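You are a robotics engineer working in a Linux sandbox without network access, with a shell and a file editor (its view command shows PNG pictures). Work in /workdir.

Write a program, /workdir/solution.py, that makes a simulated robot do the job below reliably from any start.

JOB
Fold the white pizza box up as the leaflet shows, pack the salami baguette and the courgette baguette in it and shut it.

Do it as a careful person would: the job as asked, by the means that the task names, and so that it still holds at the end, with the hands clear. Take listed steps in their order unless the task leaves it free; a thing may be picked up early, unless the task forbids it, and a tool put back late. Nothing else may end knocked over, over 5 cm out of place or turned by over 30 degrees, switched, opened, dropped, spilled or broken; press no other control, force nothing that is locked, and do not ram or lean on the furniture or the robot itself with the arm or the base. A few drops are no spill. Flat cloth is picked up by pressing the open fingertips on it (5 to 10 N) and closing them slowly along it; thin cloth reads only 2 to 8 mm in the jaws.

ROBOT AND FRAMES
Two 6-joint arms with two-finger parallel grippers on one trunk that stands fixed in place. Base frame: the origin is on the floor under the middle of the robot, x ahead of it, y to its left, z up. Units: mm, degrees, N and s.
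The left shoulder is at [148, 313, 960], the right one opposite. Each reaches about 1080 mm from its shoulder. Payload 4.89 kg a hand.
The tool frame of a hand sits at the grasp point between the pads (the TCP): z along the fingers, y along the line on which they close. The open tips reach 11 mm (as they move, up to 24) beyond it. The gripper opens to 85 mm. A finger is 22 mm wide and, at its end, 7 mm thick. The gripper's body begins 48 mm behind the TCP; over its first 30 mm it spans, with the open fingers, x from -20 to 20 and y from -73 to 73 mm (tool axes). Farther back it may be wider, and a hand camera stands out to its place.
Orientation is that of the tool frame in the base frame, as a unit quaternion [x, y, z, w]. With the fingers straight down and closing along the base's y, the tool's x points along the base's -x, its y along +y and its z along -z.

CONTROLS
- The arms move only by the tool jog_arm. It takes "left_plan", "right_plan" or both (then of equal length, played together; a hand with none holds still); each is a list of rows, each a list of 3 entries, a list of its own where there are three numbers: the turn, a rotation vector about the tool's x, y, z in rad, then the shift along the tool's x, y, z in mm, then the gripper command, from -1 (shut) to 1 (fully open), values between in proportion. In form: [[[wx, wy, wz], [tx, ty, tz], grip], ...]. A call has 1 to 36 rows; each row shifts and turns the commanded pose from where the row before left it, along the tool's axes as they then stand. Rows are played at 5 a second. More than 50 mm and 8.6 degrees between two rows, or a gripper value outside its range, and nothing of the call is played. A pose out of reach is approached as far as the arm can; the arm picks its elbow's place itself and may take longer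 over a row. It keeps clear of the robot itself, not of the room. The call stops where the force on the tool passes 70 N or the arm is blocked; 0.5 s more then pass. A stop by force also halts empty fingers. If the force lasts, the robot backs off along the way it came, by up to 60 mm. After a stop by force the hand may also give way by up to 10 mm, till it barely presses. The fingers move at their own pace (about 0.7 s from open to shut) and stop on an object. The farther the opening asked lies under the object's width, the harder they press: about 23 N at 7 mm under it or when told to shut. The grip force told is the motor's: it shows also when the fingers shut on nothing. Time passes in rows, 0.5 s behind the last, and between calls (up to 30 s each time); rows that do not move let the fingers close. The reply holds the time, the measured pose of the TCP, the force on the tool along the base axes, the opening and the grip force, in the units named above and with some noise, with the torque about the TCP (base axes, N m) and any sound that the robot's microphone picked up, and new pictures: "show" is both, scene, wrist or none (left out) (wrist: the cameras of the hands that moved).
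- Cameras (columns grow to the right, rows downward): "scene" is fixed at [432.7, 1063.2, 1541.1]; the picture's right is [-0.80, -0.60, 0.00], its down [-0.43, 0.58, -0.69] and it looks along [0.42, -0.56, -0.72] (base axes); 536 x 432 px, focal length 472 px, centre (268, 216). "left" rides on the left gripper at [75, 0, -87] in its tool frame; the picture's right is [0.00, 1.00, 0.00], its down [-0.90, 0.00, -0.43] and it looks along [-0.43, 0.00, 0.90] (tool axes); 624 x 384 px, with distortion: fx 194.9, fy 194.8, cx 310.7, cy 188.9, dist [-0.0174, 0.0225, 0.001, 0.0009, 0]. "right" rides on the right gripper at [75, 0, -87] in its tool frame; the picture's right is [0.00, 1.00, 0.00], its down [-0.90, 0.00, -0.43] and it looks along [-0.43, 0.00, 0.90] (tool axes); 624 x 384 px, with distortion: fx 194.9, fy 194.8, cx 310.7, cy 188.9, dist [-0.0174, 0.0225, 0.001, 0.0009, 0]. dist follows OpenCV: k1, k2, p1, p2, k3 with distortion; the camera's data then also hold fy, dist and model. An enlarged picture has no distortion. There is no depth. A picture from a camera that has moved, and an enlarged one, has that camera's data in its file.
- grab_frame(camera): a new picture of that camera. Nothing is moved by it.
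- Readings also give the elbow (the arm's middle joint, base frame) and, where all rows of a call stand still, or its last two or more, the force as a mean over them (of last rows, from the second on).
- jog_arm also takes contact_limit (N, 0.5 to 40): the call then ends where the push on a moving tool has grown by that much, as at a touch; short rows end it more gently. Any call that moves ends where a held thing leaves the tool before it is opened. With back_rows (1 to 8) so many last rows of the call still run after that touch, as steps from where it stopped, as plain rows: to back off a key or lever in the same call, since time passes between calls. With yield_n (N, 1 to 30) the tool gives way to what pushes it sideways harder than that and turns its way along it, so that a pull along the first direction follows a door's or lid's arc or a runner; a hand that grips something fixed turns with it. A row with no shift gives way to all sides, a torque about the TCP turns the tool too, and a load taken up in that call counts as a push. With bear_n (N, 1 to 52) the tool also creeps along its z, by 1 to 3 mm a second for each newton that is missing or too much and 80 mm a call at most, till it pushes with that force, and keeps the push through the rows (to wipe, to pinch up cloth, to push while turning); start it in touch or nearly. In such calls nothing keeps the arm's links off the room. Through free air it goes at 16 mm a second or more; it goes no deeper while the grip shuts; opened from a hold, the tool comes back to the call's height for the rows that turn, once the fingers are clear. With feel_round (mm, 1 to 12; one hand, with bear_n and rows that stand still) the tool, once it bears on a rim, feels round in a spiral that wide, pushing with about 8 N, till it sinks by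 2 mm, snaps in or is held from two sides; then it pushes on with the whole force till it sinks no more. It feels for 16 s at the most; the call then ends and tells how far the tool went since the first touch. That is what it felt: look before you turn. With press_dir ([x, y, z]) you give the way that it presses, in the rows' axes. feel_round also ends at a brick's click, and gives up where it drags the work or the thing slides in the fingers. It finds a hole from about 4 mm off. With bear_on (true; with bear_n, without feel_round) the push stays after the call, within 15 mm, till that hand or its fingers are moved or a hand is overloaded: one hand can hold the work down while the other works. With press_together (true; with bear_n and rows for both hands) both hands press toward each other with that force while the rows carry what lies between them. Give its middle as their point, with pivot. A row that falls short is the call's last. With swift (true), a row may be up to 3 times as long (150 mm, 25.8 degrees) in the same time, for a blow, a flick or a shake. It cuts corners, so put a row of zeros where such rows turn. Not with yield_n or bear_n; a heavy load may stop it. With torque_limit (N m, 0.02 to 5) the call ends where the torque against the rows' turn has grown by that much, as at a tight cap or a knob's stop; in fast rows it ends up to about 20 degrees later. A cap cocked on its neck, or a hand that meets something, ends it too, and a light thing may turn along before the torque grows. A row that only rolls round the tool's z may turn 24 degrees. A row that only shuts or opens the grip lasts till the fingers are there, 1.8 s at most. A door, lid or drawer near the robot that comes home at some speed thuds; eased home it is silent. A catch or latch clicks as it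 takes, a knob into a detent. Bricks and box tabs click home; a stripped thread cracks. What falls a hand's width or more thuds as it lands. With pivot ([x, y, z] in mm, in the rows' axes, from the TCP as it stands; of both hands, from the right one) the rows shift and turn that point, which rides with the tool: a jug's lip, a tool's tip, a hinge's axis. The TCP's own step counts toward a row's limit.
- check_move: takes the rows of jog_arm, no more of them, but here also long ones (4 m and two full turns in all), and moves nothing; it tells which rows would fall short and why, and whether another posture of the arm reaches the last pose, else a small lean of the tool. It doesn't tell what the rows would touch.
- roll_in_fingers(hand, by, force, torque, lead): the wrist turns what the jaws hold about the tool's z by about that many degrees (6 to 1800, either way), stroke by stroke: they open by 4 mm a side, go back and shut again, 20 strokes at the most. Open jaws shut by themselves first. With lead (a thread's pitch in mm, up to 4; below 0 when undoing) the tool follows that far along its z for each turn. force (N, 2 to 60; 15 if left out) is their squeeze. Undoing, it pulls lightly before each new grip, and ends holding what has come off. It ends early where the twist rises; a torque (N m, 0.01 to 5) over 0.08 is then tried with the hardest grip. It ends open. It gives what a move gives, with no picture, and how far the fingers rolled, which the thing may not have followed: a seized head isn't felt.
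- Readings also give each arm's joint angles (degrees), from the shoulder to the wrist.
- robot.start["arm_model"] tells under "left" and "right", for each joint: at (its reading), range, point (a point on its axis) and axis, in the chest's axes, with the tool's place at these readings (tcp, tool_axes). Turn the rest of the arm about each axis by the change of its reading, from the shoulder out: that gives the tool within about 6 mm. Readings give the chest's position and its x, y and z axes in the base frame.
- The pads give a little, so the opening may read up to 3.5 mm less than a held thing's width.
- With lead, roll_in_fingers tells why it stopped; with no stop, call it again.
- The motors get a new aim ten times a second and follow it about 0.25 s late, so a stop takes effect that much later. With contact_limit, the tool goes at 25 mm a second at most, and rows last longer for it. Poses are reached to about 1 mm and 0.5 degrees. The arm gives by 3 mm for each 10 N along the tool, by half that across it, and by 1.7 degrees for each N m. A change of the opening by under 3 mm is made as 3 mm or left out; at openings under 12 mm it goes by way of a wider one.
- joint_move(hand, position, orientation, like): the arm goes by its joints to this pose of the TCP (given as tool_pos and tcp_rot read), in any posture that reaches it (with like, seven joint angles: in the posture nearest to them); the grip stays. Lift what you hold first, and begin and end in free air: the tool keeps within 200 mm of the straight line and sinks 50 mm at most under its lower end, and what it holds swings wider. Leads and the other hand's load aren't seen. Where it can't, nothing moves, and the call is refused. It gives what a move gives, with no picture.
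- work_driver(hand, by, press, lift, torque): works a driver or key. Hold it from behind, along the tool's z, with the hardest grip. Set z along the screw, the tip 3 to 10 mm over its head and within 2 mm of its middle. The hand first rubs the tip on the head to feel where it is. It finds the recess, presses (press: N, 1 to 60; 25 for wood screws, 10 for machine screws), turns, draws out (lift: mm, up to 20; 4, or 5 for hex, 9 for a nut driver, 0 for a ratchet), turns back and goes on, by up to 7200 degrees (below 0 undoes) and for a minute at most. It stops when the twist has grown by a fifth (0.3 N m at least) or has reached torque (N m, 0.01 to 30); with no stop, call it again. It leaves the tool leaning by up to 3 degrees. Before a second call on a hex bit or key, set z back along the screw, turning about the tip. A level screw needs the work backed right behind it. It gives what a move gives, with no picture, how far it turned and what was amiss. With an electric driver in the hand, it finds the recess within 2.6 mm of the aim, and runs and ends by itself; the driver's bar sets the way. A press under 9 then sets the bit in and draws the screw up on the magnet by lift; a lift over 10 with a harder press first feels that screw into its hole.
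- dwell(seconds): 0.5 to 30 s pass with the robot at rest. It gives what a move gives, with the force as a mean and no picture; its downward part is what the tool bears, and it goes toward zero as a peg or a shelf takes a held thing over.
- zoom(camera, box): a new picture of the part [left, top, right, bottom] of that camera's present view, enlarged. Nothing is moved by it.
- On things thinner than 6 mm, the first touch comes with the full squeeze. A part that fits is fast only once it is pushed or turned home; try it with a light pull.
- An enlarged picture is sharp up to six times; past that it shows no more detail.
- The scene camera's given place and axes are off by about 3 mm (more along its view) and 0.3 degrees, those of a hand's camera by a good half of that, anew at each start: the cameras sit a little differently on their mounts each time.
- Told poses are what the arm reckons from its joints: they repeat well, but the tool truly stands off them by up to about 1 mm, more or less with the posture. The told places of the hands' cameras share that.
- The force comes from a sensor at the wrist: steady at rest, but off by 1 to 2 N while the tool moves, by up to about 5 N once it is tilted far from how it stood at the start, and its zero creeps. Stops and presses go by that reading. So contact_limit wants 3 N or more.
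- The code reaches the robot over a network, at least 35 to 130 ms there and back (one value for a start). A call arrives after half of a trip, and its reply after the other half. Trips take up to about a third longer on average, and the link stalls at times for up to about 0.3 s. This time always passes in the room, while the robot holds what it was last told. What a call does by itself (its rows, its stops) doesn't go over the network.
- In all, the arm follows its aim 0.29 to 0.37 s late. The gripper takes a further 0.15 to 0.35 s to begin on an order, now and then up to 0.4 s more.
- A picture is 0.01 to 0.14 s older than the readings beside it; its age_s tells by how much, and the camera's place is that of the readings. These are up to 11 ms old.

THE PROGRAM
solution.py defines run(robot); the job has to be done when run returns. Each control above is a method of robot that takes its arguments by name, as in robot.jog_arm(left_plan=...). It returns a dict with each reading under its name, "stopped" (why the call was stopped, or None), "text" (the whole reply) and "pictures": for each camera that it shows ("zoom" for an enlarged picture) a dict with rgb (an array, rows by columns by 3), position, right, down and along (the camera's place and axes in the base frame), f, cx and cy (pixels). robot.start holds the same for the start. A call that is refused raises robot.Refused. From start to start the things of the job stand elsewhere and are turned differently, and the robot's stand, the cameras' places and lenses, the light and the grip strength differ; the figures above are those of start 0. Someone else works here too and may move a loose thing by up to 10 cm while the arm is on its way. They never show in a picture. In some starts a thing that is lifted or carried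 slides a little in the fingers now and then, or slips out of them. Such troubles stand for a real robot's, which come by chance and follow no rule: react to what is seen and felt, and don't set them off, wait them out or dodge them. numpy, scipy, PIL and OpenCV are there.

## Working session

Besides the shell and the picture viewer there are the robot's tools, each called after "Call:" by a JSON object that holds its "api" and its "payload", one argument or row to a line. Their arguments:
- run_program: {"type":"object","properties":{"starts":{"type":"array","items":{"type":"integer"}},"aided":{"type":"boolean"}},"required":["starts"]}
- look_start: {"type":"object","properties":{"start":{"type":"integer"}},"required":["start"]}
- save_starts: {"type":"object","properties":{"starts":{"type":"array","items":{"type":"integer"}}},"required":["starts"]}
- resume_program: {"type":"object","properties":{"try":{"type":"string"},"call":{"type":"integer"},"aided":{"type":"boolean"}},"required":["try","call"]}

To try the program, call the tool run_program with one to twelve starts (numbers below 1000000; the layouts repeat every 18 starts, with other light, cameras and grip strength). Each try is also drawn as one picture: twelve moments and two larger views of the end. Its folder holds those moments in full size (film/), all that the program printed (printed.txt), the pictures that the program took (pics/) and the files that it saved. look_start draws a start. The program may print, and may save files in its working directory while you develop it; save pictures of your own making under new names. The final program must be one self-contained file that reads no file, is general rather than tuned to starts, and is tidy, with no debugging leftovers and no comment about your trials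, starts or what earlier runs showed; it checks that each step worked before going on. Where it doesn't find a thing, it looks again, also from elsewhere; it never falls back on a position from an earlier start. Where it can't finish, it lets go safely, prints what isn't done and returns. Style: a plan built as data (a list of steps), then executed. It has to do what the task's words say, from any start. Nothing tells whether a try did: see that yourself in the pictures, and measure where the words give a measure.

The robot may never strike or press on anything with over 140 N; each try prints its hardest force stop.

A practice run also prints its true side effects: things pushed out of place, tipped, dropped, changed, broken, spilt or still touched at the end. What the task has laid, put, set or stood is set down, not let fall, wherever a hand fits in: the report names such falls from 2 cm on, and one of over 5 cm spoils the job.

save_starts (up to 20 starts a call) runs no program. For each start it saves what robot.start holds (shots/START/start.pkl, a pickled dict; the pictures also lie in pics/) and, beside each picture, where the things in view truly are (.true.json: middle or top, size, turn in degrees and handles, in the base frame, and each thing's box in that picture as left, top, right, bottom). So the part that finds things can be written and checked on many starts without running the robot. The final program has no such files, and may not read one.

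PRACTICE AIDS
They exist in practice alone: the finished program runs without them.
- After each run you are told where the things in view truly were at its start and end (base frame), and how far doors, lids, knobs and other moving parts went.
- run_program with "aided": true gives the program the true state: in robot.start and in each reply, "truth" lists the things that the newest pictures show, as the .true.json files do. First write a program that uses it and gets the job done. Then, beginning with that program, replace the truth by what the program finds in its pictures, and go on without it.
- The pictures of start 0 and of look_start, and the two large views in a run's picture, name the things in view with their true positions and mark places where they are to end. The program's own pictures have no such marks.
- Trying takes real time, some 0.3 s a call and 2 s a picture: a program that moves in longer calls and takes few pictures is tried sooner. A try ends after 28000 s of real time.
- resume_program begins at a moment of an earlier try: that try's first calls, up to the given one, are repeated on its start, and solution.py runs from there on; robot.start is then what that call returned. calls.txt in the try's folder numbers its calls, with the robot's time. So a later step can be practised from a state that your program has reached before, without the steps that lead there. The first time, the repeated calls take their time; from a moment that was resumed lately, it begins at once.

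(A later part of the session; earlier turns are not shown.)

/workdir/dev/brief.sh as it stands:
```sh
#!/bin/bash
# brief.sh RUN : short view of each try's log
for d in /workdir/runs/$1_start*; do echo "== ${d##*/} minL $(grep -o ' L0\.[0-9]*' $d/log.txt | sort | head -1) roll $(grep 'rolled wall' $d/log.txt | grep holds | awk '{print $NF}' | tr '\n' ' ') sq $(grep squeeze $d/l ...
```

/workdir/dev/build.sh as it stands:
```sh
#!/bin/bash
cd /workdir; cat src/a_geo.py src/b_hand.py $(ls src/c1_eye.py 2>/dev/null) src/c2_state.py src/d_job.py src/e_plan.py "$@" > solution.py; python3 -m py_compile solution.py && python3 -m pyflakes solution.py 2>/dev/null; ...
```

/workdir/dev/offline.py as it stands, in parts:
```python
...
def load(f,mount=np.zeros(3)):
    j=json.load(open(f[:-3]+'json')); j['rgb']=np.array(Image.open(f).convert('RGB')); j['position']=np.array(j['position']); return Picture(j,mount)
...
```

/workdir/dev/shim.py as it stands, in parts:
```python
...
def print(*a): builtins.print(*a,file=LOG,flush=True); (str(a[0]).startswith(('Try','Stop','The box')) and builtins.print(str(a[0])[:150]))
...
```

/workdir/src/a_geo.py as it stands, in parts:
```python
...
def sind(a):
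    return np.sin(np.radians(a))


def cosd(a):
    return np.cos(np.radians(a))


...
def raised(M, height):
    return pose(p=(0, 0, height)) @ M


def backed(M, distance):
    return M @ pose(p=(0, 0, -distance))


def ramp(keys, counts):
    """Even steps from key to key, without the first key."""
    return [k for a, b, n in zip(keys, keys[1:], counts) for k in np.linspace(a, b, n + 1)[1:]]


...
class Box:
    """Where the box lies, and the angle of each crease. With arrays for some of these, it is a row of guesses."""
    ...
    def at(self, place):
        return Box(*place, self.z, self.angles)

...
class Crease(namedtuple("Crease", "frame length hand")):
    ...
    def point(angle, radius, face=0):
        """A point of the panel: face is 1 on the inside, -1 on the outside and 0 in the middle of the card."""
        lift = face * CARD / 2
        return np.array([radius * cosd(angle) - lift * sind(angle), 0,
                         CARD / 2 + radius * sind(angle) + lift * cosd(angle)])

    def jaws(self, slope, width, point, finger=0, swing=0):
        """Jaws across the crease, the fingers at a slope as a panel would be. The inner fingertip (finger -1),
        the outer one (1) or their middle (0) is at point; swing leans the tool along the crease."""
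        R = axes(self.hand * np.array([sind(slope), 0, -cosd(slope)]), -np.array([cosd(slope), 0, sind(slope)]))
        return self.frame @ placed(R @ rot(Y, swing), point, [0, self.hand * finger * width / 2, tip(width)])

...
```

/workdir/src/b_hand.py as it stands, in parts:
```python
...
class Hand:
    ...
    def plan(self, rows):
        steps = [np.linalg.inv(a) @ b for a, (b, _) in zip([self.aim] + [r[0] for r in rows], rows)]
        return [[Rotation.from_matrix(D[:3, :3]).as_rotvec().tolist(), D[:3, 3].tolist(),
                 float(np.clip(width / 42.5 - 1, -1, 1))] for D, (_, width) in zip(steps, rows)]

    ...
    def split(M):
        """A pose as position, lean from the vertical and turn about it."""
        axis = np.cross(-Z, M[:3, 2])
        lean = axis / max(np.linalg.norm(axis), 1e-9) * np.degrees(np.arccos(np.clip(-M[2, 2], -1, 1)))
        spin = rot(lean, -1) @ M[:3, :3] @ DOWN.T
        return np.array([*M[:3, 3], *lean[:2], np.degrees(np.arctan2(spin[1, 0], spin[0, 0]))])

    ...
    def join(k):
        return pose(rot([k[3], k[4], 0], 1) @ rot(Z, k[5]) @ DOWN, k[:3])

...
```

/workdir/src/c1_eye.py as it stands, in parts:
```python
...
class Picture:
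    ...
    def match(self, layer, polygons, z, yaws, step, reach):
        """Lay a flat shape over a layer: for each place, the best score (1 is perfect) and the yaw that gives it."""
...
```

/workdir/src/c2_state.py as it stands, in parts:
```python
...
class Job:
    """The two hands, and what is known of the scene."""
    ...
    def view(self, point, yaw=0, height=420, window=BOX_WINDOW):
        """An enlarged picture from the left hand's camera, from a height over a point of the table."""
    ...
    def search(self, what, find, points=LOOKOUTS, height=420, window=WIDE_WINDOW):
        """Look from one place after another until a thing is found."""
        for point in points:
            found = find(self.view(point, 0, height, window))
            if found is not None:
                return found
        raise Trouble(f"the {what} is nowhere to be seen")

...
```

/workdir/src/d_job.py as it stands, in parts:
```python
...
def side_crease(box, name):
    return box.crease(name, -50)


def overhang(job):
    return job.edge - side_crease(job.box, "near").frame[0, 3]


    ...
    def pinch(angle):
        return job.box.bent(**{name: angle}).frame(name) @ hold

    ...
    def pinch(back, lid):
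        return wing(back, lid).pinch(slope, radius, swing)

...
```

Call:
{"api": "run_program", "payload": {
  "starts": [21614,36000,36002,36003,36006,36008,36009,36011,36012,36015]
}}

```text
start 21614: the program ran to its end; ended at 1151 s after 481 calls; force stops 0; side effects: none; picture: runs/101_start21614/film.png
truly, at the start (base frame, mm): white pizza box middle [795.0, 482.0, 741.0], turned 2.0 degrees; salami baguette middle [848.0, 166.0, 763.0], turned 134.0 degrees; white pizza box inside top [795.0, 483.0, 743.0], turned 2.0 degrees; courgette baguette middle [777.0, 109.0, 763.0], turned 126.0 degrees; white pizza box left side middle [680.0, 477.0, 741.0], turned to 0.0 degrees (shut 90.0, open 0.0); red plug middle [756.0, -58.0, 747.0], turned -81.0 degrees; white pizza box left front ear middle [685.0, 355.0, 741.0], turned to -0.0 degrees (shut 90.0, open 0.0); white pizza box left back ear middle [675.0, 597.0, 741.0], turned to 0.0 degrees (shut 90.0, open 0.0); serving board middle [813.0, 138.0, 746.0], turned 129.0 degrees; yellow plug middle [758.0, -198.0, 747.0], turned -81.0 degrees; white pizza box front wall middle [800.0, 361.0, 741.0], turned to -0.0 degrees (shut 90.0, open 0.0); white pizza box back wall middle [791.0, 602.0, 741.0], turned to -0.0 degrees (shut 90.0, open 0.0); white pizza box left lid wing middle [680.0, 717.0, 741.0], turned to 0.0 degrees (shut 90.0, open 0.0); white pizza box wall top middle [801.0, 334.0, 741.0], turned to -0.0 degrees (shut 90.0, open 0.0); white pizza box inner wall middle [802.0, 307.0, 741.0], turned to 0.0 degrees (shut 90.0, open 0.0); white pizza box lid middle [786.0, 718.0, 741.0], turned to 0.0 degrees (shut 90.0, open 0.0)
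truly, at the end (base frame, mm): white pizza box middle [710.0, 454.0, 741.0], turned 14.0 degrees; salami baguette middle [748.0, 460.0, 754.0], turned 104.0 degrees; white pizza box inside top [709.0, 456.0, 743.0], turned 14.0 degrees; courgette baguette middle [672.0, 440.0, 754.0], turned 104.0 degrees; white pizza box lid middle [708.0, 461.0, 786.0], turned to 94.5 degrees (shut 90.0, open 0.0); white pizza box wall top middle [733.0, 363.0, 789.0], turned to 92.8 degrees (shut 90.0, open 0.0); white pizza box right lid wing middle [791.0, 479.0, 767.0], turned to 96.4 degrees (shut 90.0, open 0.0); white pizza box right side middle [799.0, 477.0, 766.0], turned to 89.7 degrees (shut 90.0, open 0.0); white pizza box right back ear middle [749.0, 561.0, 766.0], turned to 89.4 degrees (shut 90.0, open 0.0); white pizza box right front ear middle [793.0, 379.0, 766.0], turned to 89.6 degrees (shut 90.0, open 0.0); white pizza box inner wall middle [732.0, 367.0, 766.0], turned to 86.3 degrees (shut 90.0, open 0.0); white pizza box lid flap middle [731.0, 372.0, 763.0], turned to 85.2 degrees (shut 90.0, open 0.0); white pizza box back wall middle [686.0, 549.0, 766.0], turned to 87.5 degrees (shut 90.0, open 0.0); white pizza box front wall middle [733.0, 360.0, 766.0], turned to 89.4 degrees (shut 90.0, open 0.0); white pizza box left lid wing middle [626.0, 438.0, 767.0], turned to 96.6 degrees (shut 90.0, open 0.0); white pizza box left side middle [621.0, 432.0, 766.0], turned to 89.8 degrees (shut 90.0, open 0.0)
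truly, parts that move: white pizza box left side turns from 90 (shut) to 0 (open) degrees: 0 at the start, 0 to 147.3 on the way, 89.8 at the end; white pizza box left front ear turns from 90 (shut) to 0 (open) degrees: -0 at the start, -27.3 to 151.8 on the way, 89.6 at the end; white pizza box left back ear turns from 90 (shut) to 0 (open) degrees: 0 at the start, -27.8 to 151.8 on the way, 90.3 at the end; white pizza box front wall turns from 90 (shut) to 0 (open) degrees: -0 at the start, -1.6 to 90.5 on the way, 89.4 at the end; white pizza box back wall turns from 90 (shut) to 0 (open) degrees: -0 at the start, -0.4 to 90.5 on the way, 87.5 at the end; white pizza box left lid wing turns from 90 (shut) to 0 (open) degrees: 0 at the start, 0 to 163.2 on the way, 96.6 at the end; white pizza box wall top turns from 90 (shut) to 0 (open) degrees: -0 at the start, -0.4 to 94.6 on the way, 92.8 at the end; white pizza box inner wall turns from 90 (shut) to 0 (open) degrees: 0 at the start, -0.5 to 123.5 on the way, 86.3 at the end
The box is folded, packed and shut.

start 36000: the program ran to its end; ended at 1126 s after 503 calls; force stops 0; side effects: none; picture: runs/101_start36000/film.png
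truly, at the start (base frame, mm): white pizza box middle [843.0, 476.0, 741.0], turned 8.0 degrees; salami baguette middle [715.0, 178.0, 763.0], turned -161.0 degrees; white pizza box inside top [843.0, 478.0, 743.0], turned 8.0 degrees; courgette baguette middle [738.0, 88.0, 763.0], turned -169.0 degrees; serving board middle [727.0, 134.0, 746.0], turned -166.0 degrees; red plug middle [756.0, -58.0, 747.0], turned -81.0 degrees; white pizza box left side middle [729.0, 459.0, 741.0], turned to 0.0 degrees (shut 90.0, open 0.0); white pizza box left back ear middle [711.0, 578.0, 741.0], turned to 0.0 degrees (shut 90.0, open 0.0); white pizza box left front ear middle [747.0, 338.0, 741.0], turned to -0.0 degrees (shut 90.0, open 0.0); white pizza box left lid wing middle [703.0, 697.0, 741.0], turned to 0.0 degrees (shut 90.0, open 0.0); yellow plug middle [758.0, -198.0, 747.0], turned -81.0 degrees
truly, at the end (base frame, mm): white pizza box middle [705.0, 455.0, 741.0], turned 15.0 degrees; salami baguette middle [745.0, 467.0, 754.0], turned -76.0 degrees; white pizza box inside top [705.0, 457.0, 743.0], turned 15.0 degrees; courgette baguette middle [666.0, 443.0, 754.0], turned 105.0 degrees; white pizza box lid middle [703.0, 462.0, 786.0], turned to 94.4 degrees (shut 90.0, open 0.0); white pizza box wall top middle [729.0, 365.0, 789.0], turned to 92.5 degrees (shut 90.0, open 0.0); white pizza box right lid wing middle [786.0, 481.0, 768.0], turned to 96.6 degrees (shut 90.0, open 0.0); white pizza box right side middle [794.0, 478.0, 766.0], turned to 89.6 degrees (shut 90.0, open 0.0); white pizza box right front ear middle [789.0, 381.0, 766.0], turned to 89.6 degrees (shut 90.0, open 0.0); white pizza box right back ear middle [744.0, 562.0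, 766.0], turned to 89.4 degrees (shut 90.0, open 0.0); white pizza box inner wall middle [728.0, 368.0, 766.0], turned to 86.6 degrees (shut 90.0, open 0.0); white pizza box lid flap middle [727.0, 373.0, 764.0], turned to 85.3 degrees (shut 90.0, open 0.0); white pizza box front wall middle [730.0, 362.0, 766.0], turned to 89.4 degrees (shut 90.0, open 0.0); white pizza box back wall middle [681.0, 550.0, 766.0], turned to 87.5 degrees (shut 90.0, open 0.0); white pizza box left lid wing middle [622.0, 438.0, 768.0], turned to 96.8 degrees (shut 90.0, open 0.0); white pizza box left side middle [617.0, 432.0, 766.0], turned to 90.2 degrees (shut 90.0, open 0.0)
truly, parts that move: white pizza box left side turns from 90 (shut) to 0 (open) degrees: 0 at the start, 0 to 147.8 on the way, 90.2 at the end; white pizza box left back ear turns from 90 (shut) to 0 (open) degrees: 0 at the start, -27.8 to 152 on the way, 90.4 at the end; white pizza box left front ear turns from 90 (shut) to 0 (open) degrees: -0 at the start, -27.8 to 151.3 on the way, 89.6 at the end; white pizza box left lid wing turns from 90 (shut) to 0 (open) degrees: 0 at the start, 0 to 163.5 on the way, 96.8 at the end; white pizza box back wall turns from 90 (shut) to 0 (open) degrees: -0 at the start, -1.9 to 90.5 on the way, 87.5 at the end; white pizza box lid turns from 90 (shut) to 0 (open) degrees: 0 at the start, -2.4 to 94.4 on the way, 94.4 at the end; white pizza box right back ear turns from 90 (shut) to 0 (open) degrees: 0 at the start, -27.8 to 152.1 on the way, 89.4 at the end; white pizza box right side turns from 90 (shut) to 0 (open) degrees: 0 at the start, 0 to 147.5 on the way, 89.6 at the end
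Trying to fold the near side up: the left hand fell short of its goal.
The box is folded, packed and shut.

start 36002: the program ran to its end; ended at 1133 s after 493 calls; force stops 0; side effects: none; picture: runs/101_start36002/film.png
truly, at the start (base frame, mm): white pizza box middle [762.0, 484.0, 741.0], turned -28.0 degrees; salami baguette middle [758.0, 124.0, 763.0], turned -46.0 degrees; white pizza box inside top [762.0, 486.0, 743.0], turned -28.0 degrees; courgette baguette middle [829.0, 182.0, 763.0], turned -54.0 degrees; white pizza box left front ear middle [602.0, 431.0, 741.0], turned to -0.0 degrees (shut 90.0, open 0.0); white pizza box left side middle [660.0, 539.0, 741.0], turned to 0.0 degrees (shut 90.0, open 0.0); white pizza box front wall middle [705.0, 378.0, 741.0], turned to -0.0 degrees (shut 90.0, open 0.0); white pizza box wall top middle [692.0, 354.0, 741.0], turned to -0.0 degrees (shut 90.0, open 0.0); white pizza box left back ear middle [717.0, 645.0, 741.0], turned to 0.0 degrees (shut 90.0, open 0.0); white pizza box inner wall middle [679.0, 330.0, 741.0], turned to 0.0 degrees (shut 90.0, open 0.0)
truly, at the end (base frame, mm): white pizza box middle [708.0, 455.0, 741.0], turned 14.0 degrees; salami baguette middle [747.0, 466.0, 754.0], turned -76.0 degrees; white pizza box inside top [708.0, 457.0, 743.0], turned 14.0 degrees; white pizza box lid middle [707.0, 462.0, 787.0], turned to 93.9 degrees (shut 90.0, open 0.0); white pizza box wall top middle [732.0, 365.0, 789.0], turned to 93.1 degrees (shut 90.0, open 0.0); white pizza box right lid wing middle [790.0, 480.0, 768.0], turned to 96.1 degrees (shut 90.0, open 0.0); white pizza box right side middle [797.0, 478.0, 766.0], turned to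 89.7 degrees (shut 90.0, open 0.0); white pizza box right back ear middle [748.0, 562.0, 766.0], turned to 89.4 degrees (shut 90.0, open 0.0); white pizza box right front ear middle [792.0, 380.0, 766.0], turned to 89.6 degrees (shut 90.0, open 0.0); white pizza box lid flap middle [729.0, 373.0, 765.0], turned to 85.8 degrees (shut 90.0, open 0.0); white pizza box inner wall middle [731.0, 368.0, 766.0], turned to 86.0 degrees (shut 90.0, open 0.0); white pizza box front wall middle [732.0, 361.0, 766.0], turned to 89.4 degrees (shut 90.0, open 0.0); white pizza box back wall middle [684.0, 550.0, 766.0], turned to 87.5 degrees (shut 90.0, open 0.0); white pizza box left lid wing middle [625.0, 438.0, 768.0], turned to 97.0 degrees (shut 90.0, open 0.0); white pizza box left side middle [620.0, 433.0, 766.0], turned to 90.0 degrees (shut 90.0, open 0.0); white pizza box left front ear middle [671.0, 349.0, 766.0], turned to 89.6 degrees (shut 90.0, open 0.0)
truly, parts that move: white pizza box left front ear turns from 90 (shut) to 0 (open) degrees: -0 at the start, -27.8 to 151.9 on the way, 89.6 at the end; white pizza box left side turns from 90 (shut) to 0 (open) degrees: 0 at the start, 0 to 147.9 on the way, 90 at the end; white pizza box front wall turns from 90 (shut) to 0 (open) degrees: -0 at the start, -1.8 to 90.6 on the way, 89.4 at the end; white pizza box wall top turns from 90 (shut) to 0 (open) degrees: -0 at the start, -0.4 to 94.8 on the way, 93.1 at the end; white pizza box left back ear turns from 90 (shut) to 0 (open) degrees: 0 at the start, -27.8 to 152 on the way, 90.3 at the end; white pizza box inner wall turns from 90 (shut) to 0 (open) degrees: 0 at the start, -0.9 to 129.8 on the way, 86 at the end; white pizza box back wall turns from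 90 (shut) to 0 (open) degrees: -0 at the start, -1.9 to 90.5 on the way, 87.5 at the end; white pizza box right back ear turns from 90 (shut) to 0 (open) degrees: 0 at the start, -27.8 to 152.8 on the way, 89.4 at the end
The box is folded, packed and shut.

start 36003: the program ran to its end; ended at 1110 s after 482 calls; force stops 0; side effects: none; picture: runs/101_start36003/film.png
truly, at the start (base frame, mm): white pizza box middle [796.0, 499.0, 741.0], turned 18.0 degrees; salami baguette middle [748.0, 189.0, 763.0], turned 172.0 degrees; white pizza box inside top [795.0, 501.0, 743.0], turned 18.0 degrees; courgette baguette middle [728.0, 99.0, 763.0], turned 164.0 degrees; white pizza box left back ear middle [648.0, 577.0, 741.0], turned to 0.0 degrees (shut 90.0, open 0.0); white pizza box left lid wing middle [620.0, 693.0, 741.0], turned to 0.0 degrees (shut 90.0, open 0.0); white pizza box left side middle [686.0, 462.0, 741.0], turned to 0.0 degrees (shut 90.0, open 0.0); red plug middle [756.0, -58.0, 747.0], turned -81.0 degrees; serving board middle [738.0, 145.0, 746.0], turned 167.0 degrees; white pizza box back wall middle [757.0, 614.0, 741.0], turned to -0.0 degrees (shut 90.0, open 0.0); white pizza box lid middle [721.0, 723.0, 741.0], turned to 0.0 degrees (shut 90.0, open 0.0); white pizza box left front ear middle [725.0, 346.0, 741.0], turned to -0.0 degrees (shut 90.0, open 0.0); yellow plug middle [758.0, -198.0, 747.0], turned -81.0 degrees; white pizza box lid flap middle [686.0, 829.0, 741.0], turned to 0.0 degrees (shut 90.0, open 0.0)
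truly, at the end (base frame, mm): white pizza box middle [705.0, 456.0, 741.0], turned 14.0 degrees; salami baguette middle [745.0, 463.0, 754.0], turned 104.0 degrees; white pizza box inside top [705.0, 457.0, 743.0], turned 14.0 degrees; courgette baguette middle [666.0, 445.0, 754.0], turned 104.0 degrees; white pizza box lid middle [703.0, 463.0, 786.0], turned to 94.5 degrees (shut 90.0, open 0.0); white pizza box wall top middle [728.0, 365.0, 789.0], turned to 92.9 degrees (shut 90.0, open 0.0); white pizza box right lid wing middle [786.0, 481.0, 767.0], turned to 96.0 degrees (shut 90.0, open 0.0); white pizza box right side middle [794.0, 478.0, 766.0], turned to 89.7 degrees (shut 90.0, open 0.0); white pizza box right front ear middle [789.0, 381.0, 766.0], turned to 89.6 degrees (shut 90.0, open 0.0); white pizza box right back ear middle [745.0, 562.0, 766.0], turned to 89.4 degrees (shut 90.0, open 0.0); white pizza box inner wall middle [728.0, 369.0, 766.0], turned to 86.2 degrees (shut 90.0, open 0.0); white pizza box lid flap middle [726.0, 373.0, 763.0], turned to 85.2 degrees (shut 90.0, open 0.0); white pizza box front wall middle [729.0, 362.0, 766.0], turned to 89.4 degrees (shut 90.0, open 0.0); white pizza box back wall middle [681.0, 550.0, 766.0], turned to 87.5 degrees (shut 90.0, open 0.0); white pizza box left lid wing middle [622.0, 439.0, 767.0], turned to 96.5 degrees (shut 90.0, open 0.0); white pizza box left side middle [617.0, 433.0, 766.0], turned to 89.9 degrees (shut 90.0, open 0.0)
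truly, parts that move: white pizza box left back ear turns from 90 (shut) to 0 (open) degrees: 0 at the start, -27.8 to 151.9 on the way, 90.3 at the end; white pizza box left lid wing turns from 90 (shut) to 0 (open) degrees: 0 at the start, 0 to 163.2 on the way, 96.5 at the end; white pizza box left side turns from 90 (shut) to 0 (open) degrees: 0 at the start, 0 to 147.8 on the way, 89.9 at the end; white pizza box back wall turns from 90 (shut) to 0 (open) degrees: -0 at the start, -1.3 to 90.5 on the way, 87.5 at the end; white pizza box lid turns from 90 (shut) to 0 (open) degrees: 0 at the start, -3.1 to 94.5 on the way, 94.5 at the end; white pizza box left front ear turns from 90 (shut) to 0 (open) degrees: -0 at the start, -27.8 to 151.6 on the way, 89.6 at the end; white pizza box lid flap turns from 90 (shut) to 0 (open) degrees: 0 at the start, 0 to 117.4 on the way, 85.2 at the end; white pizza box right back ear turns from 90 (shut) to 0 (open) degrees: 0 at the start, -27.8 to 152.6 on the way, 89.4 at the end
The box is folded, packed and shut.

start 36006: the program ran to its end; ended at 1129 s after 472 calls; force stops 0; side effects: none; picture: runs/101_start36006/film.png
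truly, at the start (base frame, mm): white pizza box middle [780.0, 561.0, 741.0], turned 12.0 degrees; salami baguette middle [808.0, 129.0, 763.0], turned 37.0 degrees; white pizza box inside top [780.0, 562.0, 743.0], turned 12.0 degrees; courgette baguette middle [760.0, 207.0, 763.0], turned 29.0 degrees; white pizza box left back ear middle [642.0, 654.0, 741.0], turned to 0.0 degrees (shut 90.0, open 0.0); white pizza box left side middle [667.0, 536.0, 741.0], turned to 0.0 degrees (shut 90.0, open 0.0); white pizza box left lid wing middle [627.0, 773.0, 741.0], turned to 0.0 degrees (shut 90.0, open 0.0); white pizza box left front ear middle [693.0, 417.0, 741.0], turned to -0.0 degrees (shut 90.0, open 0.0); white pizza box back wall middle [755.0, 679.0, 741.0], turned to -0.0 degrees (shut 90.0, open 0.0); white pizza box lid middle [731.0, 792.0, 741.0], turned to 0.0 degrees (shut 90.0, open 0.0); white pizza box front wall middle [806.0, 442.0, 741.0], turned to -0.0 degrees (shut 90.0, open 0.0); white pizza box lid flap middle [708.0, 900.0, 741.0], turned to 0.0 degrees (shut 90.0, open 0.0)
truly, at the end (base frame, mm): white pizza box middle [708.0, 453.0, 741.0], turned 17.0 degrees; salami baguette middle [746.0, 464.0, 754.0], turned 107.0 degrees; white pizza box inside top [707.0, 454.0, 743.0], turned 17.0 degrees; courgette baguette middle [670.0, 442.0, 754.0], turned 107.0 degrees; white pizza box lid middle [706.0, 459.0, 786.0], turned to 94.4 degrees (shut 90.0, open 0.0); white pizza box wall top middle [734.0, 363.0, 789.0], turned to 93.0 degrees (shut 90.0, open 0.0); white pizza box right lid wing middle [788.0, 481.0, 768.0], turned to 96.1 degrees (shut 90.0, open 0.0); white pizza box right side middle [796.0, 479.0, 766.0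], turned to 89.7 degrees (shut 90.0, open 0.0); white pizza box right front ear middle [794.0, 381.0, 766.0], turned to 89.6 degrees (shut 90.0, open 0.0); white pizza box right back ear middle [743.0, 561.0, 766.0], turned to 89.4 degrees (shut 90.0, open 0.0); white pizza box inner wall middle [733.0, 367.0, 766.0], turned to 86.1 degrees (shut 90.0, open 0.0); white pizza box lid flap middle [732.0, 371.0, 764.0], turned to 85.3 degrees (shut 90.0, open 0.0); white pizza box front wall middle [735.0, 360.0, 766.0], turned to 89.4 degrees (shut 90.0, open 0.0); white pizza box back wall middle [680.0, 546.0, 766.0], turned to 87.5 degrees (shut 90.0, open 0.0); white pizza box left lid wing middle [625.0, 433.0, 768.0], turned to 96.0 degrees (shut 90.0, open 0.0); white pizza box left side middle [620.0, 427.0, 766.0], turned to 89.9 degrees (shut 90.0, open 0.0)
truly, parts that move: white pizza box left back ear turns from 90 (shut) to 0 (open) degrees: 0 at the start, -27.8 to 152.1 on the way, 90.4 at the end; white pizza box left side turns from 90 (shut) to 0 (open) degrees: 0 at the start, 0 to 147.6 on the way, 89.9 at the end; white pizza box left lid wing turns from 90 (shut) to 0 (open) degrees: 0 at the start, 0 to 161.9 on the way, 96 at the end; white pizza box left front ear turns from 90 (shut) to 0 (open) degrees: -0 at the start, -27.8 to 151.3 on the way, 89.6 at the end; white pizza box back wall turns from 90 (shut) to 0 (open) degrees: -0 at the start, -1.6 to 90.4 on the way, 87.5 at the end; white pizza box lid turns from 90 (shut) to 0 (open) degrees: 0 at the start, -1.7 to 94.4 on the way, 94.4 at the end; white pizza box front wall turns from 90 (shut) to 0 (open) degrees: -0 at the start, -1.5 to 90.5 on the way, 89.4 at the end; white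 pizza box lid flap turns from 90 (shut) to 0 (open) degrees: 0 at the start, 0 to 116.9 on the way, 85.3 at the end
The box is folded, packed and shut.

start 36008: the program ran to its end; ended at 1094 s after 484 calls; force stops 0; side effects: none; picture: runs/101_start36008/film.png
truly, at the start (base frame, mm): white pizza box middle [741.0, 462.0, 741.0], turned -20.0 degrees; salami baguette middle [900.0, 203.0, 763.0], turned 154.0 degrees; white pizza box inside top [741.0, 464.0, 743.0], turned -20.0 degrees; courgette baguette middle [853.0, 123.0, 763.0], turned 146.0 degrees; white pizza box left front ear middle [591.0, 386.0, 741.0], turned to -0.0 degrees (shut 90.0, open 0.0); white pizza box left side middle [632.0, 502.0, 741.0], turned to 0.0 degrees (shut 90.0, open 0.0); white pizza box front wall middle [700.0, 349.0, 741.0], turned to -0.0 degrees (shut 90.0, open 0.0); white pizza box wall top middle [691.0, 323.0, 741.0], turned to -0.0 degrees (shut 90.0, open 0.0); white pizza box inner wall middle [681.0, 298.0, 741.0], turned to 0.0 degrees (shut 90.0, open 0.0); white pizza box left back ear middle [673.0, 614.0, 741.0], turned to 0.0 degrees (shut 90.0, open 0.0); white pizza box back wall middle [782.0, 576.0, 741.0], turned to -0.0 degrees (shut 90.0, open 0.0); white pizza box right front ear middle [808.0, 308.0, 741.0], turned to -0.0 degrees (shut 90.0, open 0.0)
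truly, at the end (base frame, mm): white pizza box middle [708.0, 454.0, 741.0], turned 14.0 degrees; salami baguette middle [746.0, 461.0, 754.0], turned 105.0 degrees; white pizza box inside top [707.0, 455.0, 743.0], turned 14.0 degrees; white pizza box lid middle [706.0, 460.0, 786.0], turned to 94.3 degrees (shut 90.0, open 0.0); white pizza box wall top middle [731.0, 363.0, 789.0], turned to 92.9 degrees (shut 90.0, open 0.0); white pizza box right lid wing middle [788.0, 479.0, 768.0], turned to 97.0 degrees (shut 90.0, open 0.0); white pizza box right side middle [796.0, 476.0, 766.0], turned to 89.7 degrees (shut 90.0, open 0.0); white pizza box right front ear middle [791.0, 379.0, 766.0], turned to 89.6 degrees (shut 90.0, open 0.0); white pizza box right back ear middle [747.0, 560.0, 766.0], turned to 89.4 degrees (shut 90.0, open 0.0); white pizza box inner wall middle [730.0, 367.0, 766.0], turned to 86.2 degrees (shut 90.0, open 0.0); white pizza box lid flap middle [729.0, 371.0, 764.0], turned to 85.4 degrees (shut 90.0, open 0.0); white pizza box front wall middle [732.0, 360.0, 766.0], turned to 89.4 degrees (shut 90.0, open 0.0); white pizza box back wall middle [683.0, 548.0, 766.0], turned to 87.5 degrees (shut 90.0, open 0.0); white pizza box left lid wing middle [624.0, 437.0, 768.0], turned to 97.3 degrees (shut 90.0, open 0.0); white pizza box left side middle [619.0, 431.0, 766.0], turned to 89.8 degrees (shut 90.0, open 0.0); white pizza box left front ear middle [670.0, 348.0, 766.0], turned to 89.6 degrees (shut 90.0, open 0.0)
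truly, parts that move: white pizza box left front ear turns from 90 (shut) to 0 (open) degrees: -0 at the start, -27.2 to 151.8 on the way, 89.6 at the end; white pizza box left side turns from 90 (shut) to 0 (open) degrees: 0 at the start, 0 to 147.3 on the way, 89.8 at the end; white pizza box front wall turns from 90 (shut) to 0 (open) degrees: -0 at the start, -1.8 to 90.5 on the way, 89.4 at the end; white pizza box wall top turns from 90 (shut) to 0 (open) degrees: -0 at the start, -0.5 to 94.7 on the way, 92.9 at the end; white pizza box inner wall turns from 90 (shut) to 0 (open) degrees: 0 at the start, -0.7 to 127.2 on the way, 86.2 at the end; white pizza box left back ear turns from 90 (shut) to 0 (open) degrees: 0 at the start, -27.7 to 152 on the way, 90.4 at the end; white pizza box back wall turns from 90 (shut) to 0 (open) degrees: -0 at the start, -1.2 to 90.3 on the way, 87.5 at the end; white pizza box right front ear turns from 90 (shut) to 0 (open) degrees: -0 at the start, -27.8 to 150 on the way, 89.6 at the end
The box is folded, packed and shut.

start 36009: the program ran to its end; ended at 1112 s after 483 calls; force stops 0; side effects: none; picture: runs/101_start36009/film.png
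truly, at the start (base frame, mm): white pizza box middle [799.0, 465.0, 741.0], turned -9.0 degrees; salami baguette middle [809.0, 173.0, 763.0], turned 95.0 degrees; white pizza box inside top [799.0, 466.0, 743.0], turned -9.0 degrees; courgette baguette middle [717.0, 172.0, 763.0], turned 87.0 degrees; red plug middle [756.0, -58.0, 747.0], turned -81.0 degrees; white pizza box left side middle [685.0, 483.0, 741.0], turned to 0.0 degrees (shut 90.0, open 0.0); white pizza box left front ear middle [666.0, 362.0, 741.0], turned to -0.0 degrees (shut 90.0, open 0.0); serving board middle [764.0, 172.0, 746.0], turned 90.0 degrees; white pizza box left back ear middle [704.0, 602.0, 741.0], turned to 0.0 degrees (shut 90.0, open 0.0); yellow plug middle [758.0, -198.0, 747.0], turned -81.0 degrees
truly, at the end (base frame, mm): white pizza box middle [708.0, 455.0, 741.0], turned 15.0 degrees; white pizza box inside top [707.0, 457.0, 743.0], turned 15.0 degrees; courgette baguette middle [671.0, 441.0, 754.0], turned 105.0 degrees; white pizza box lid middle [706.0, 462.0, 786.0], turned to 94.5 degrees (shut 90.0, open 0.0); white pizza box wall top middle [731.0, 365.0, 789.0], turned to 92.9 degrees (shut 90.0, open 0.0); white pizza box right lid wing middle [789.0, 481.0, 767.0], turned to 96.1 degrees (shut 90.0, open 0.0); white pizza box right side middle [796.0, 478.0, 766.0], turned to 89.7 degrees (shut 90.0, open 0.0); white pizza box right front ear middle [792.0, 381.0, 766.0], turned to 89.6 degrees (shut 90.0, open 0.0); white pizza box right back ear middle [747.0, 562.0, 766.0], turned to 89.4 degrees (shut 90.0, open 0.0); white pizza box inner wall middle [731.0, 369.0, 766.0], turned to 86.2 degrees (shut 90.0, open 0.0); white pizza box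 lid flap middle [729.0, 373.0, 763.0], turned to 85.2 degrees (shut 90.0, open 0.0); white pizza box front wall middle [732.0, 362.0, 766.0], turned to 89.4 degrees (shut 90.0, open 0.0); white pizza box back wall middle [683.0, 550.0, 766.0], turned to 87.5 degrees (shut 90.0, open 0.0); white pizza box left lid wing middle [624.0, 438.0, 767.0], turned to 96.2 degrees (shut 90.0, open 0.0); white pizza box left side middle [619.0, 432.0, 766.0], turned to 89.7 degrees (shut 90.0, open 0.0); white pizza box left front ear middle [671.0, 349.0, 766.0], turned to 89.6 degrees (shut 90.0, open 0.0)
truly, parts that move: white pizza box left side turns from 90 (shut) to 0 (open) degrees: 0 at the start, 0 to 147.1 on the way, 89.7 at the end; white pizza box left front ear turns from 90 (shut) to 0 (open) degrees: -0 at the start, -26.5 to 151.7 on the way, 89.6 at the end; white pizza box left back ear turns from 90 (shut) to 0 (open) degrees: 0 at the start, -27 to 151.9 on the way, 90.3 at the end; white pizza box back wall turns from 90 (shut) to 0 (open) degrees: -0 at the start, -1 to 90.5 on the way, 87.5 at the end; white pizza box lid turns from 90 (shut) to 0 (open) degrees: 0 at the start, -2.9 to 94.5 on the way, 94.5 at the end; white pizza box right back ear turns from 90 (shut) to 0 (open) degrees: 0 at the start, -27.9 to 152 on the way, 89.4 at the end; white pizza box left lid wing turns from 90 (shut) to 0 (open) degrees: 0 at the start, 0 to 162.5 on the way, 96.2 at the end; white pizza box right side turns from 90 (shut) to 0 (open) degrees: 0 at the start, 0 to 147.4 on the way, 89.7 at the end
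The box is folded, packed and shut.

start 36011: the program ran to its end; ended at 1139 s after 496 calls; force stops 0; side effects: none; picture: runs/101_start36011/film.png
truly, at the start (base frame, mm): white pizza box middle [732.0, 605.0, 741.0], turned -10.0 degrees; salami baguette middle [817.0, 235.0, 763.0], turned 158.0 degrees; white pizza box inside top [732.0, 607.0, 743.0], turned -10.0 degrees; courgette baguette middle [776.0, 153.0, 763.0], turned 150.0 degrees; white pizza box left front ear middle [598.0, 504.0, 741.0], turned to -0.0 degrees (shut 90.0, open 0.0); white pizza box left side middle [618.0, 624.0, 741.0], turned to 0.0 degrees (shut 90.0, open 0.0); white pizza box wall top middle [707.0, 459.0, 741.0], turned to -0.0 degrees (shut 90.0, open 0.0); white pizza box inner wall middle [703.0, 432.0, 741.0], turned to 0.0 degrees (shut 90.0, open 0.0); white pizza box front wall middle [712.0, 486.0, 741.0], turned to -0.0 degrees (shut 90.0, open 0.0); white pizza box left back ear middle [638.0, 743.0, 741.0], turned to 0.0 degrees (shut 90.0, open 0.0); white pizza box right front ear middle [825.0, 465.0, 741.0], turned to -0.0 degrees (shut 90.0, open 0.0); white pizza box back wall middle [752.0, 724.0, 741.0], turned to -0.0 degrees (shut 90.0, open 0.0); yellow plug middle [758.0, -148.0, 747.0], turned -81.0 degrees
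truly, at the end (base frame, mm): white pizza box middle [703.0, 453.0, 741.0], turned 14.0 degrees; salami baguette middle [743.0, 462.0, 754.0], turned 104.0 degrees; white pizza box inside top [703.0, 455.0, 743.0], turned 14.0 degrees; courgette baguette middle [665.0, 442.0, 754.0], turned 104.0 degrees; white pizza box lid middle [702.0, 460.0, 786.0], turned to 94.5 degrees (shut 90.0, open 0.0); white pizza box wall top middle [727.0, 362.0, 789.0], turned to 92.8 degrees (shut 90.0, open 0.0); white pizza box right lid wing middle [785.0, 479.0, 767.0], turned to 95.8 degrees (shut 90.0, open 0.0); white pizza box right side middle [792.0, 476.0, 766.0], turned to 89.7 degrees (shut 90.0, open 0.0); white pizza box right back ear middle [743.0, 560.0, 766.0], turned to 89.4 degrees (shut 90.0, open 0.0); white pizza box right front ear middle [787.0, 378.0, 766.0], turned to 89.6 degrees (shut 90.0, open 0.0); white pizza box inner wall middle [726.0, 366.0, 766.0], turned to 86.3 degrees (shut 90.0, open 0.0); white pizza box lid flap middle [725.0, 370.0, 763.0], turned to 85.2 degrees (shut 90.0, open 0.0); white pizza box back wall middle [679.0, 548.0, 766.0], turned to 87.5 degrees (shut 90.0, open 0.0); white pizza box front wall middle [727.0, 359.0, 766.0], turned to 89.4 degrees (shut 90.0, open 0.0); white pizza box left lid wing middle [620.0, 436.0, 767.0], turned to 96.1 degrees (shut 90.0, open 0.0); white pizza box left side middle [615.0, 430.0, 766.0], turned to 89.9 degrees (shut 90.0, open 0.0)
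truly, parts that move: white pizza box left front ear turns from 90 (shut) to 0 (open) degrees: -0 at the start, -27.8 to 151.4 on the way, 89.6 at the end; white pizza box left side turns from 90 (shut) to 0 (open) degrees: 0 at the start, 0 to 147.8 on the way, 89.9 at the end; white pizza box wall top turns from 90 (shut) to 0 (open) degrees: -0 at the start, -0.5 to 94.6 on the way, 92.8 at the end; white pizza box inner wall turns from 90 (shut) to 0 (open) degrees: 0 at the start, -0.6 to 128.1 on the way, 86.3 at the end; white pizza box front wall turns from 90 (shut) to 0 (open) degrees: -0 at the start, -1.7 to 90.6 on the way, 89.4 at the end; white pizza box left back ear turns from 90 (shut) to 0 (open) degrees: 0 at the start, -27.8 to 152.4 on the way, 90.6 at the end; white pizza box right front ear turns from 90 (shut) to 0 (open) degrees: -0 at the start, -27.8 to 151.6 on the way, 89.6 at the end; white pizza box back wall turns from 90 (shut) to 0 (open) degrees: -0 at the start, -1.5 to 90.5 on the way, 87.5 at the end
The box is folded, packed and shut.

start 36012: the program ran to its end; ended at 1118 s after 483 calls; force stops 0; side effects: none; picture: runs/101_start36012/film.png
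truly, at the start (base frame, mm): white pizza box middle [743.0, 522.0, 741.0], turned 10.0 degrees; salami baguette middle [876.0, 98.0, 763.0], turned 36.0 degrees; white pizza box inside top [743.0, 524.0, 743.0], turned 10.0 degrees; courgette baguette middle [828.0, 177.0, 763.0], turned 28.0 degrees; white pizza box left side middle [630.0, 503.0, 741.0], turned to 0.0 degrees (shut 90.0, open 0.0); white pizza box left back ear middle [609.0, 621.0, 741.0], turned to 0.0 degrees (shut 90.0, open 0.0); white pizza box left front ear middle [651.0, 382.0, 741.0], turned to -0.0 degrees (shut 90.0, open 0.0); white pizza box left lid wing middle [598.0, 740.0, 741.0], turned to 0.0 degrees (shut 90.0, open 0.0); white pizza box back wall middle [723.0, 641.0, 741.0], turned to -0.0 degrees (shut 90.0, open 0.0)
truly, at the end (base frame, mm): white pizza box middle [702.0, 455.0, 741.0], turned 15.0 degrees; white pizza box inside top [702.0, 457.0, 743.0], turned 15.0 degrees; white pizza box lid middle [700.0, 462.0, 786.0], turned to 94.5 degrees (shut 90.0, open 0.0); white pizza box wall top middle [726.0, 365.0, 789.0], turned to 92.6 degrees (shut 90.0, open 0.0); white pizza box right lid wing middle [783.0, 481.0, 767.0], turned to 96.7 degrees (shut 90.0, open 0.0); white pizza box right side middle [791.0, 479.0, 766.0], turned to 89.7 degrees (shut 90.0, open 0.0); white pizza box right front ear middle [787.0, 381.0, 766.0], turned to 89.6 degrees (shut 90.0, open 0.0); white pizza box right back ear middle [740.0, 562.0, 766.0], turned to 89.4 degrees (shut 90.0, open 0.0); white pizza box inner wall middle [725.0, 368.0, 766.0], turned to 86.5 degrees (shut 90.0, open 0.0); white pizza box lid flap middle [724.0, 373.0, 763.0], turned to 85.2 degrees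 (shut 90.0, open 0.0); white pizza box front wall middle [727.0, 361.0, 766.0], turned to 89.4 degrees (shut 90.0, open 0.0); white pizza box back wall middle [677.0, 549.0, 766.0], turned to 87.5 degrees (shut 90.0, open 0.0); white pizza box left lid wing middle [619.0, 437.0, 767.0], turned to 96.7 degrees (shut 90.0, open 0.0); white pizza box left side middle [614.0, 431.0, 766.0], turned to 89.7 degrees (shut 90.0, open 0.0); white pizza box left front ear middle [666.0, 349.0, 766.0], turned to 89.6 degrees (shut 90.0, open 0.0); white pizza box left back ear middle [616.0, 529.0, 766.0], turned to 89.4 degrees (shut 90.0, open 0.0)
truly, parts that move: white pizza box left side turns from 90 (shut) to 0 (open) degrees: 0 at the start, 0 to 147.2 on the way, 89.7 at the end; white pizza box left back ear turns from 90 (shut) to 0 (open) degrees: 0 at the start, -27.3 to 151.8 on the way, 89.4 at the end; white pizza box left front ear turns from 90 (shut) to 0 (open) degrees: -0 at the start, -26.8 to 151.8 on the way, 89.6 at the end; white pizza box left lid wing turns from 90 (shut) to 0 (open) degrees: 0 at the start, 0 to 163.1 on the way, 96.7 at the end; white pizza box back wall turns from 90 (shut) to 0 (open) degrees: -0 at the start, -1.1 to 90.5 on the way, 87.5 at the end; white pizza box right side turns from 90 (shut) to 0 (open) degrees: 0 at the start, 0 to 147.8 on the way, 89.7 at the end; white pizza box right back ear turns from 90 (shut) to 0 (open) degrees: 0 at the start, -27.8 to 151.7 on the way, 89.4 at the end; white pizza box front wall turns from 90 (shut) to 0 (open) degrees: -0 at the start, -1.7 to 90.5 on the way, 89.4 at the end
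The box is folded, packed and shut.

start 36015: the program ran to its end; ended at 1102 s after 478 calls; force stops 0; side effects: none; picture: runs/101_start36015/film.png
truly, at the start (base frame, mm): white pizza box middle [757.0, 511.0, 741.0], turned -10.0 degrees; salami baguette middle [891.0, 214.0, 763.0], turned 115.0 degrees; white pizza box inside top [757.0, 513.0, 743.0], turned -10.0 degrees; courgette baguette middle [804.0, 182.0, 763.0], turned 107.0 degrees; white pizza box left front ear middle [622.0, 411.0, 741.0], turned to -0.0 degrees (shut 90.0, open 0.0); red plug middle [756.0, -58.0, 747.0], turned -81.0 degrees; white pizza box left side middle [643.0, 531.0, 741.0], turned to 0.0 degrees (shut 90.0, open 0.0); yellow plug middle [758.0, -198.0, 747.0], turned -81.0 degrees; white pizza box left back ear middle [664.0, 650.0, 741.0], turned to 0.0 degrees (shut 90.0, open 0.0); white pizza box front wall middle [736.0, 392.0, 741.0], turned to -0.0 degrees (shut 90.0, open 0.0); white pizza box wall top middle [731.0, 365.0, 741.0], turned to -0.0 degrees (shut 90.0, open 0.0); white pizza box inner wall middle [727.0, 339.0, 741.0], turned to 0.0 degrees (shut 90.0, open 0.0)
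truly, at the end (base frame, mm): white pizza box middle [708.0, 454.0, 741.0], turned 15.0 degrees; salami baguette middle [748.0, 459.0, 754.0], turned 104.0 degrees; white pizza box inside top [707.0, 455.0, 743.0], turned 15.0 degrees; courgette baguette middle [670.0, 441.0, 754.0], turned 104.0 degrees; white pizza box lid middle [706.0, 460.0, 786.0], turned to 94.5 degrees (shut 90.0, open 0.0); white pizza box wall top middle [731.0, 363.0, 789.0], turned to 92.8 degrees (shut 90.0, open 0.0); white pizza box right lid wing middle [789.0, 479.0, 767.0], turned to 96.3 degrees (shut 90.0, open 0.0); white pizza box right side middle [796.0, 477.0, 766.0], turned to 89.6 degrees (shut 90.0, open 0.0); white pizza box right back ear middle [747.0, 560.0, 766.0], turned to 89.4 degrees (shut 90.0, open 0.0); white pizza box right front ear middle [791.0, 379.0, 766.0], turned to 89.6 degrees (shut 90.0, open 0.0); white pizza box inner wall middle [730.0, 367.0, 766.0], turned to 86.3 degrees (shut 90.0, open 0.0); white pizza box lid flap middle [729.0, 371.0, 763.0], turned to 85.2 degrees (shut 90.0, open 0.0); white pizza box back wall middle [683.0, 548.0, 766.0], turned to 87.5 degrees (shut 90.0, open 0.0); white pizza box front wall middle [732.0, 360.0, 766.0], turned to 89.4 degrees (shut 90.0, open 0.0); white pizza box left lid wing middle [624.0, 437.0, 767.0], turned to 96.7 degrees (shut 90.0, open 0.0); white pizza box left side middle [619.0, 431.0, 766.0], turned to 89.8 degrees (shut 90.0, open 0.0)
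truly, parts that move: white pizza box left front ear turns from 90 (shut) to 0 (open) degrees: -0 at the start, -27.8 to 151.9 on the way, 89.6 at the end; white pizza box left side turns from 90 (shut) to 0 (open) degrees: 0 at the start, 0 to 147.8 on the way, 89.8 at the end; white pizza box left back ear turns from 90 (shut) to 0 (open) degrees: 0 at the start, -27.8 to 152 on the way, 90.4 at the end; white pizza box front wall turns from 90 (shut) to 0 (open) degrees: -0 at the start, -0.6 to 90.5 on the way, 89.4 at the end; white pizza box wall top turns from 90 (shut) to 0 (open) degrees: -0 at the start, -0.1 to 94.5 on the way, 92.8 at the end; white pizza box inner wall turns from 90 (shut) to 0 (open) degrees: 0 at the start, -0.2 to 128.7 on the way, 86.3 at the end; white pizza box back wall turns from 90 (shut) to 0 (open) degrees: -0 at the start, -1.7 to 90.4 on the way, 87.5 at the end; white pizza box right side turns from 90 (shut) to 0 (open) degrees: 0 at the start, 0 to 147.7 on the way, 89.6 at the end
The box is folded, packed and shut.
```

```bash
cd /workdir; dev/brief.sh 101 | grep -v "left-the-tool \(press_tabs\|rise drag\)"
```

```text
== 101_start21614 minL  L0.45 roll 10.9  sq 49.3:1.30 48.9:2.40 49.3:0.93 48.9:1.83 
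[481] t=1151 (709.9 455.0 14.0) L0.73  back=87 lid=95 flap=54 top=90 s c
== 101_start36000 minL  L0.58 roll 10.0  sq 49.3:1.63 49.3:1.67 
   [50] left hand out of reach, approached as far as the arm can row 1 (row 1: the arm would meet the robot's body; short by 6.0 m
Trying to fold the near side up: the left hand fell short of its goal.
[503] t=1126 (705.2 454.9 14.6) L0.77  back=87 lid=94 flap=55 top=90 s c
== 101_start36002 minL  L0.62 roll 10.8  sq 49.3:1.03 48.9:1.90 49.3:1.27 48.9:0.87 48.5:1.80 
[493] t=1133 (708.7 454.4 14.5) L0.85  back=87 lid=94 flap=56 top=90 s c
== 101_start36003 minL  L0.40 roll 10.1  sq 49.3:1.03 48.9:2.23 49.3:1.27 48.9:2.83 
   [470] left-the-tool follow shut_lid row 23 (left hand): [3.3, 1.6, 18.4]
[482] t=1110 (705.0 455.1 14.4) L0.68  back=87 lid=95 flap=54 top=90 s c
== 101_start36006 minL  L0.51 roll 11.5  sq 49.3:1.70 49.3:1.53 
[472] t=1129 (707.5 453.2 16.4) L0.75  back=87 lid=95 flap=54 top=90 s c
== 101_start36008 minL  L0.58 roll 11.1  sq 49.3:0.67 48.9:2.00 49.3:1.27 48.9:1.87 
[484] t=1094 (706.8 453.6 14.0) L0.78  back=87 lid=94 flap=55 top=90 s c
== 101_start36009 minL  L0.46 roll 10.8  sq 49.3:0.97 48.9:1.93 49.3:0.90 48.9:1.57 
[483] t=1112 (708.2 455.1 14.6) L0.75  back=87 lid=95 flap=54 top=90 s c
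== 101_start36011 minL  L0.43 roll 10.9  sq 49.3:1.27 48.9:1.07 48.5:2.00 49.3:1.20 48.9:0.80 48.5:2.13 
[496] t=1139 (703.6 454.4 14.6) L0.70  back=88 lid=95 flap=52 top=90 s c
== 101_start36012 minL  L0.50 roll 10.0  sq 49.3:1.03 48.9:2.60 49.3:1.30 48.9:2.43 
   [200] left-the-tool lock_front_wall roll_front_wall row 15 (left hand): [-0.6, -1.2, 0.6]
[483] t=1118 (700.4 454.5 14.9) L0.74  back=87 lid=95 flap=54 top=90 s c
== 101_start36015 minL  L0.51 roll 10.0  sq 49.3:1.03 48.9:2.10 49.3:1.60 
[478] t=1102 (707.2 453.8 14.6) L0.75  back=87 lid=95 flap=54 top=90 s c
```

```bash
cd /workdir; head -14 runs/101_start36000/log.txt | cut -c1-200; for d in runs/101_* runs/097_* ; do python3 - $d <<'E'
import sys,pickle,glob,re
d=sys.argv[1]
L=[l for l in open(d+'/log.txt') if re.match(r'\[\d+\] t=',l)][1:4]
k=pickle.load(open(sorted(glob.glob(d+'/look_*.pkl'))[8],'rb'))
print(d[5:],'edge %.0f'%k['edge'],' | '.join(re.search(r'\((.*?)\)',l).group(1)+(' N' if 'near=' in l else '') for l in L))
E
done
```

```text
[17] t=23 (841.5 474.6 8.4) L0.75  
   [20] STOP stopped in row 17 (left hand): the force on the tool changed by as muc
[35] t=61 (842.7 475.1 8.4) L0.81  
   [38] STOP stopped in row 16 (left hand): the force on the tool changed by as muc
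   [42] left-the-tool rise drag_blank row 4 (left hand):  [-0.1, -0.2, 0.0]
[47] t=89 (683.7 518.4 7.2) L0.88  
   [50] left hand out of reach, approached as far as the arm can row 1 (row 1: the arm would meet the robot's body; short by 6.0 mm and 0.0 degrees)
Trying to fold the near side up: the left hand fell short of its goal.
[56] t=108 (683.8 518.2 7.2) L0.89  
   [61] holds left card 3.2
[71] t=158 (682.8 517.5 7.1) L0.82  near=88 nfe=-13 nbe=-13
   [76] holds left side 2.7
[84] t=186 (660.2 524.3 -30.3) L0.84  near=87 nfe=-13 nbe=-13
   [88] holds right inner wall 2.7
101_start21614 edge 599 795.5 481.1 2.0 | 684.1 521.8 1.3 | 683.6 521.6 1.3 N
101_start36000 edge 594 842.7 475.1 8.4 | 683.7 518.4 7.2 | 683.8 518.2 7.2
101_start36002 edge 599 761.8 484.1 -28.1 | 645.6 529.3 -29.9 | 644.5 531.2 -29.8 N
101_start36003 edge 593 796.1 497.9 18.3 | 685.4 522.0 17.6 | 684.2 522.1 17.8 N
101_start36006 edge 598 780.5 559.7 11.8 | 685.2 558.3 10.7 | 683.8 556.8 10.2 N
101_start36008 edge 597 739.9 461.6 -20.2 | 653.1 523.4 -21.5 | 652.2 523.4 -21.7 N
101_start36009 edge 596 798.9 464.0 -9.3 | 667.0 521.3 -10.2 | 666.8 521.0 -10.3 N
101_start36011 edge 592 731.9 605.9 -9.6 | 663.4 606.8 -9.9 | 661.6 607.9 -9.9 N
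101_start36012 edge 595 741.9 521.2 9.7 | 683.5 529.6 9.4 | 681.9 528.3 8.9 N
101_start36015 edge 595 756.3 511.4 -9.9 | 663.6 530.6 -11.1 | 662.0 532.0 -11.2 N
097_start21601 edge 596 748.0 509.5 -20.5 | 654.0 531.0 -21.6 | 653.6 532.3 -21.5 N
097_start21604 edge 602 745.2 513.2 -8.4 | 676.4 528.9 -9.0 | 673.8 529.6 -9.3 N
097_start21607 edge 592 757.0 536.6 14.2 | 682.9 535.9 14.0 | 680.4 534.4 13.7 N
097_start21610 edge 595 744.5 471.7 -7.3 | 668.5 522.6 -8.5 | 666.6 522.4 -8.7 N
097_start21614 edge 598 796.0 481.5 2.0 | 681.1 521.3 1.2 | 681.0 520.4 0.9 N
097_start418207 edge 594 852.1 482.1 -3.2 | 673.5 526.0 -4.8 | 671.6 526.1 -5.2 N
097_start7205 edge 600 738.4 521.7 -16.8 | 663.3 535.5 -17.2 | 662.2 536.3 -17.3 N
097_start987651 edge 598 799.3 464.8 -8.8 | 669.8 521.3 -10.0 | 669.0 522.5 -9.6 N
```

```bash
cd /workdir; sed -n 47,60p runs/101_start36000/calls.txt | tr '\n' ';'; cat > /tmp/t.py <<'E'
def run(robot):
    job=Job(robot); h=job.left
    job.box=Box(684,520,7,740); job.view(job.box.middle,7)
    def test(edge,over,y,yaw):
        job.edge=edge; job.box=Box(680,y,yaw,740); job.box=job.box.at((680+overhang(job)-over,y,yaw))
        crease=side_crease(job.box,'near'); angle,slope,radius=0,40,22
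        overlap = crease.length - radius
        spread = overlap * sind(slope - angle) / cosd(slope - angle)
        width = max(spread + 14, 26)
        under = (crease.point(angle, crease.length, -1) - overlap * np.array([cosd(slope), 0, sind(slope)])
             + (width - spread - 6) / 2 * np.array([sind(slope), 0, -cosd(slope)]))
        astride = crease.jaws(slope, width, under, finger=1); b=backed(astride,overlap+10)
        way=[h.join(k) for k in ramp([h.split(h.aim),h.split(raised(b,25))],[12])]+[b,astride]+[crease.pinch(a,22) for a in (40,70,100,125,149)]
        r=robot.check_move(left_plan=h.plan([(M,30) for M in way]))
        return r['text']
    print(test(594,10,518,7)[:600])
    import re
    for yaw in (-30,-15,0,7,15,25):
        for y in (500,520,545,570,600):
            out=[]
            for over in (0,10,20,30):
                t=test(592,over,y,yaw); m=re.search(r'row (\d+).*?short by ([\d.]+)',t)
                out.append('%s:%s%s'%(m.group(1),m.group(2),'B' if 'body' in t else '') if m else '.')
            print(yaw,y,*out)
E
dev/build.sh /tmp/t.py
```

```text
47 89.3 s zoom;48 94.9 s jog_arm;49 96.0 s jog_arm;50 96.8 s jog_arm;51 98.5 s jog_arm;52 99.6 s dwell;53 103.6 s jog_arm;54 107.3 s jog_arm;55 108.5 s dwell;56 108.5 s zoom;57 114.1 s jog_arm;58 115.1 s jog_arm;59 118.6 s jog_arm;60 120.1 s jog_arm;
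```

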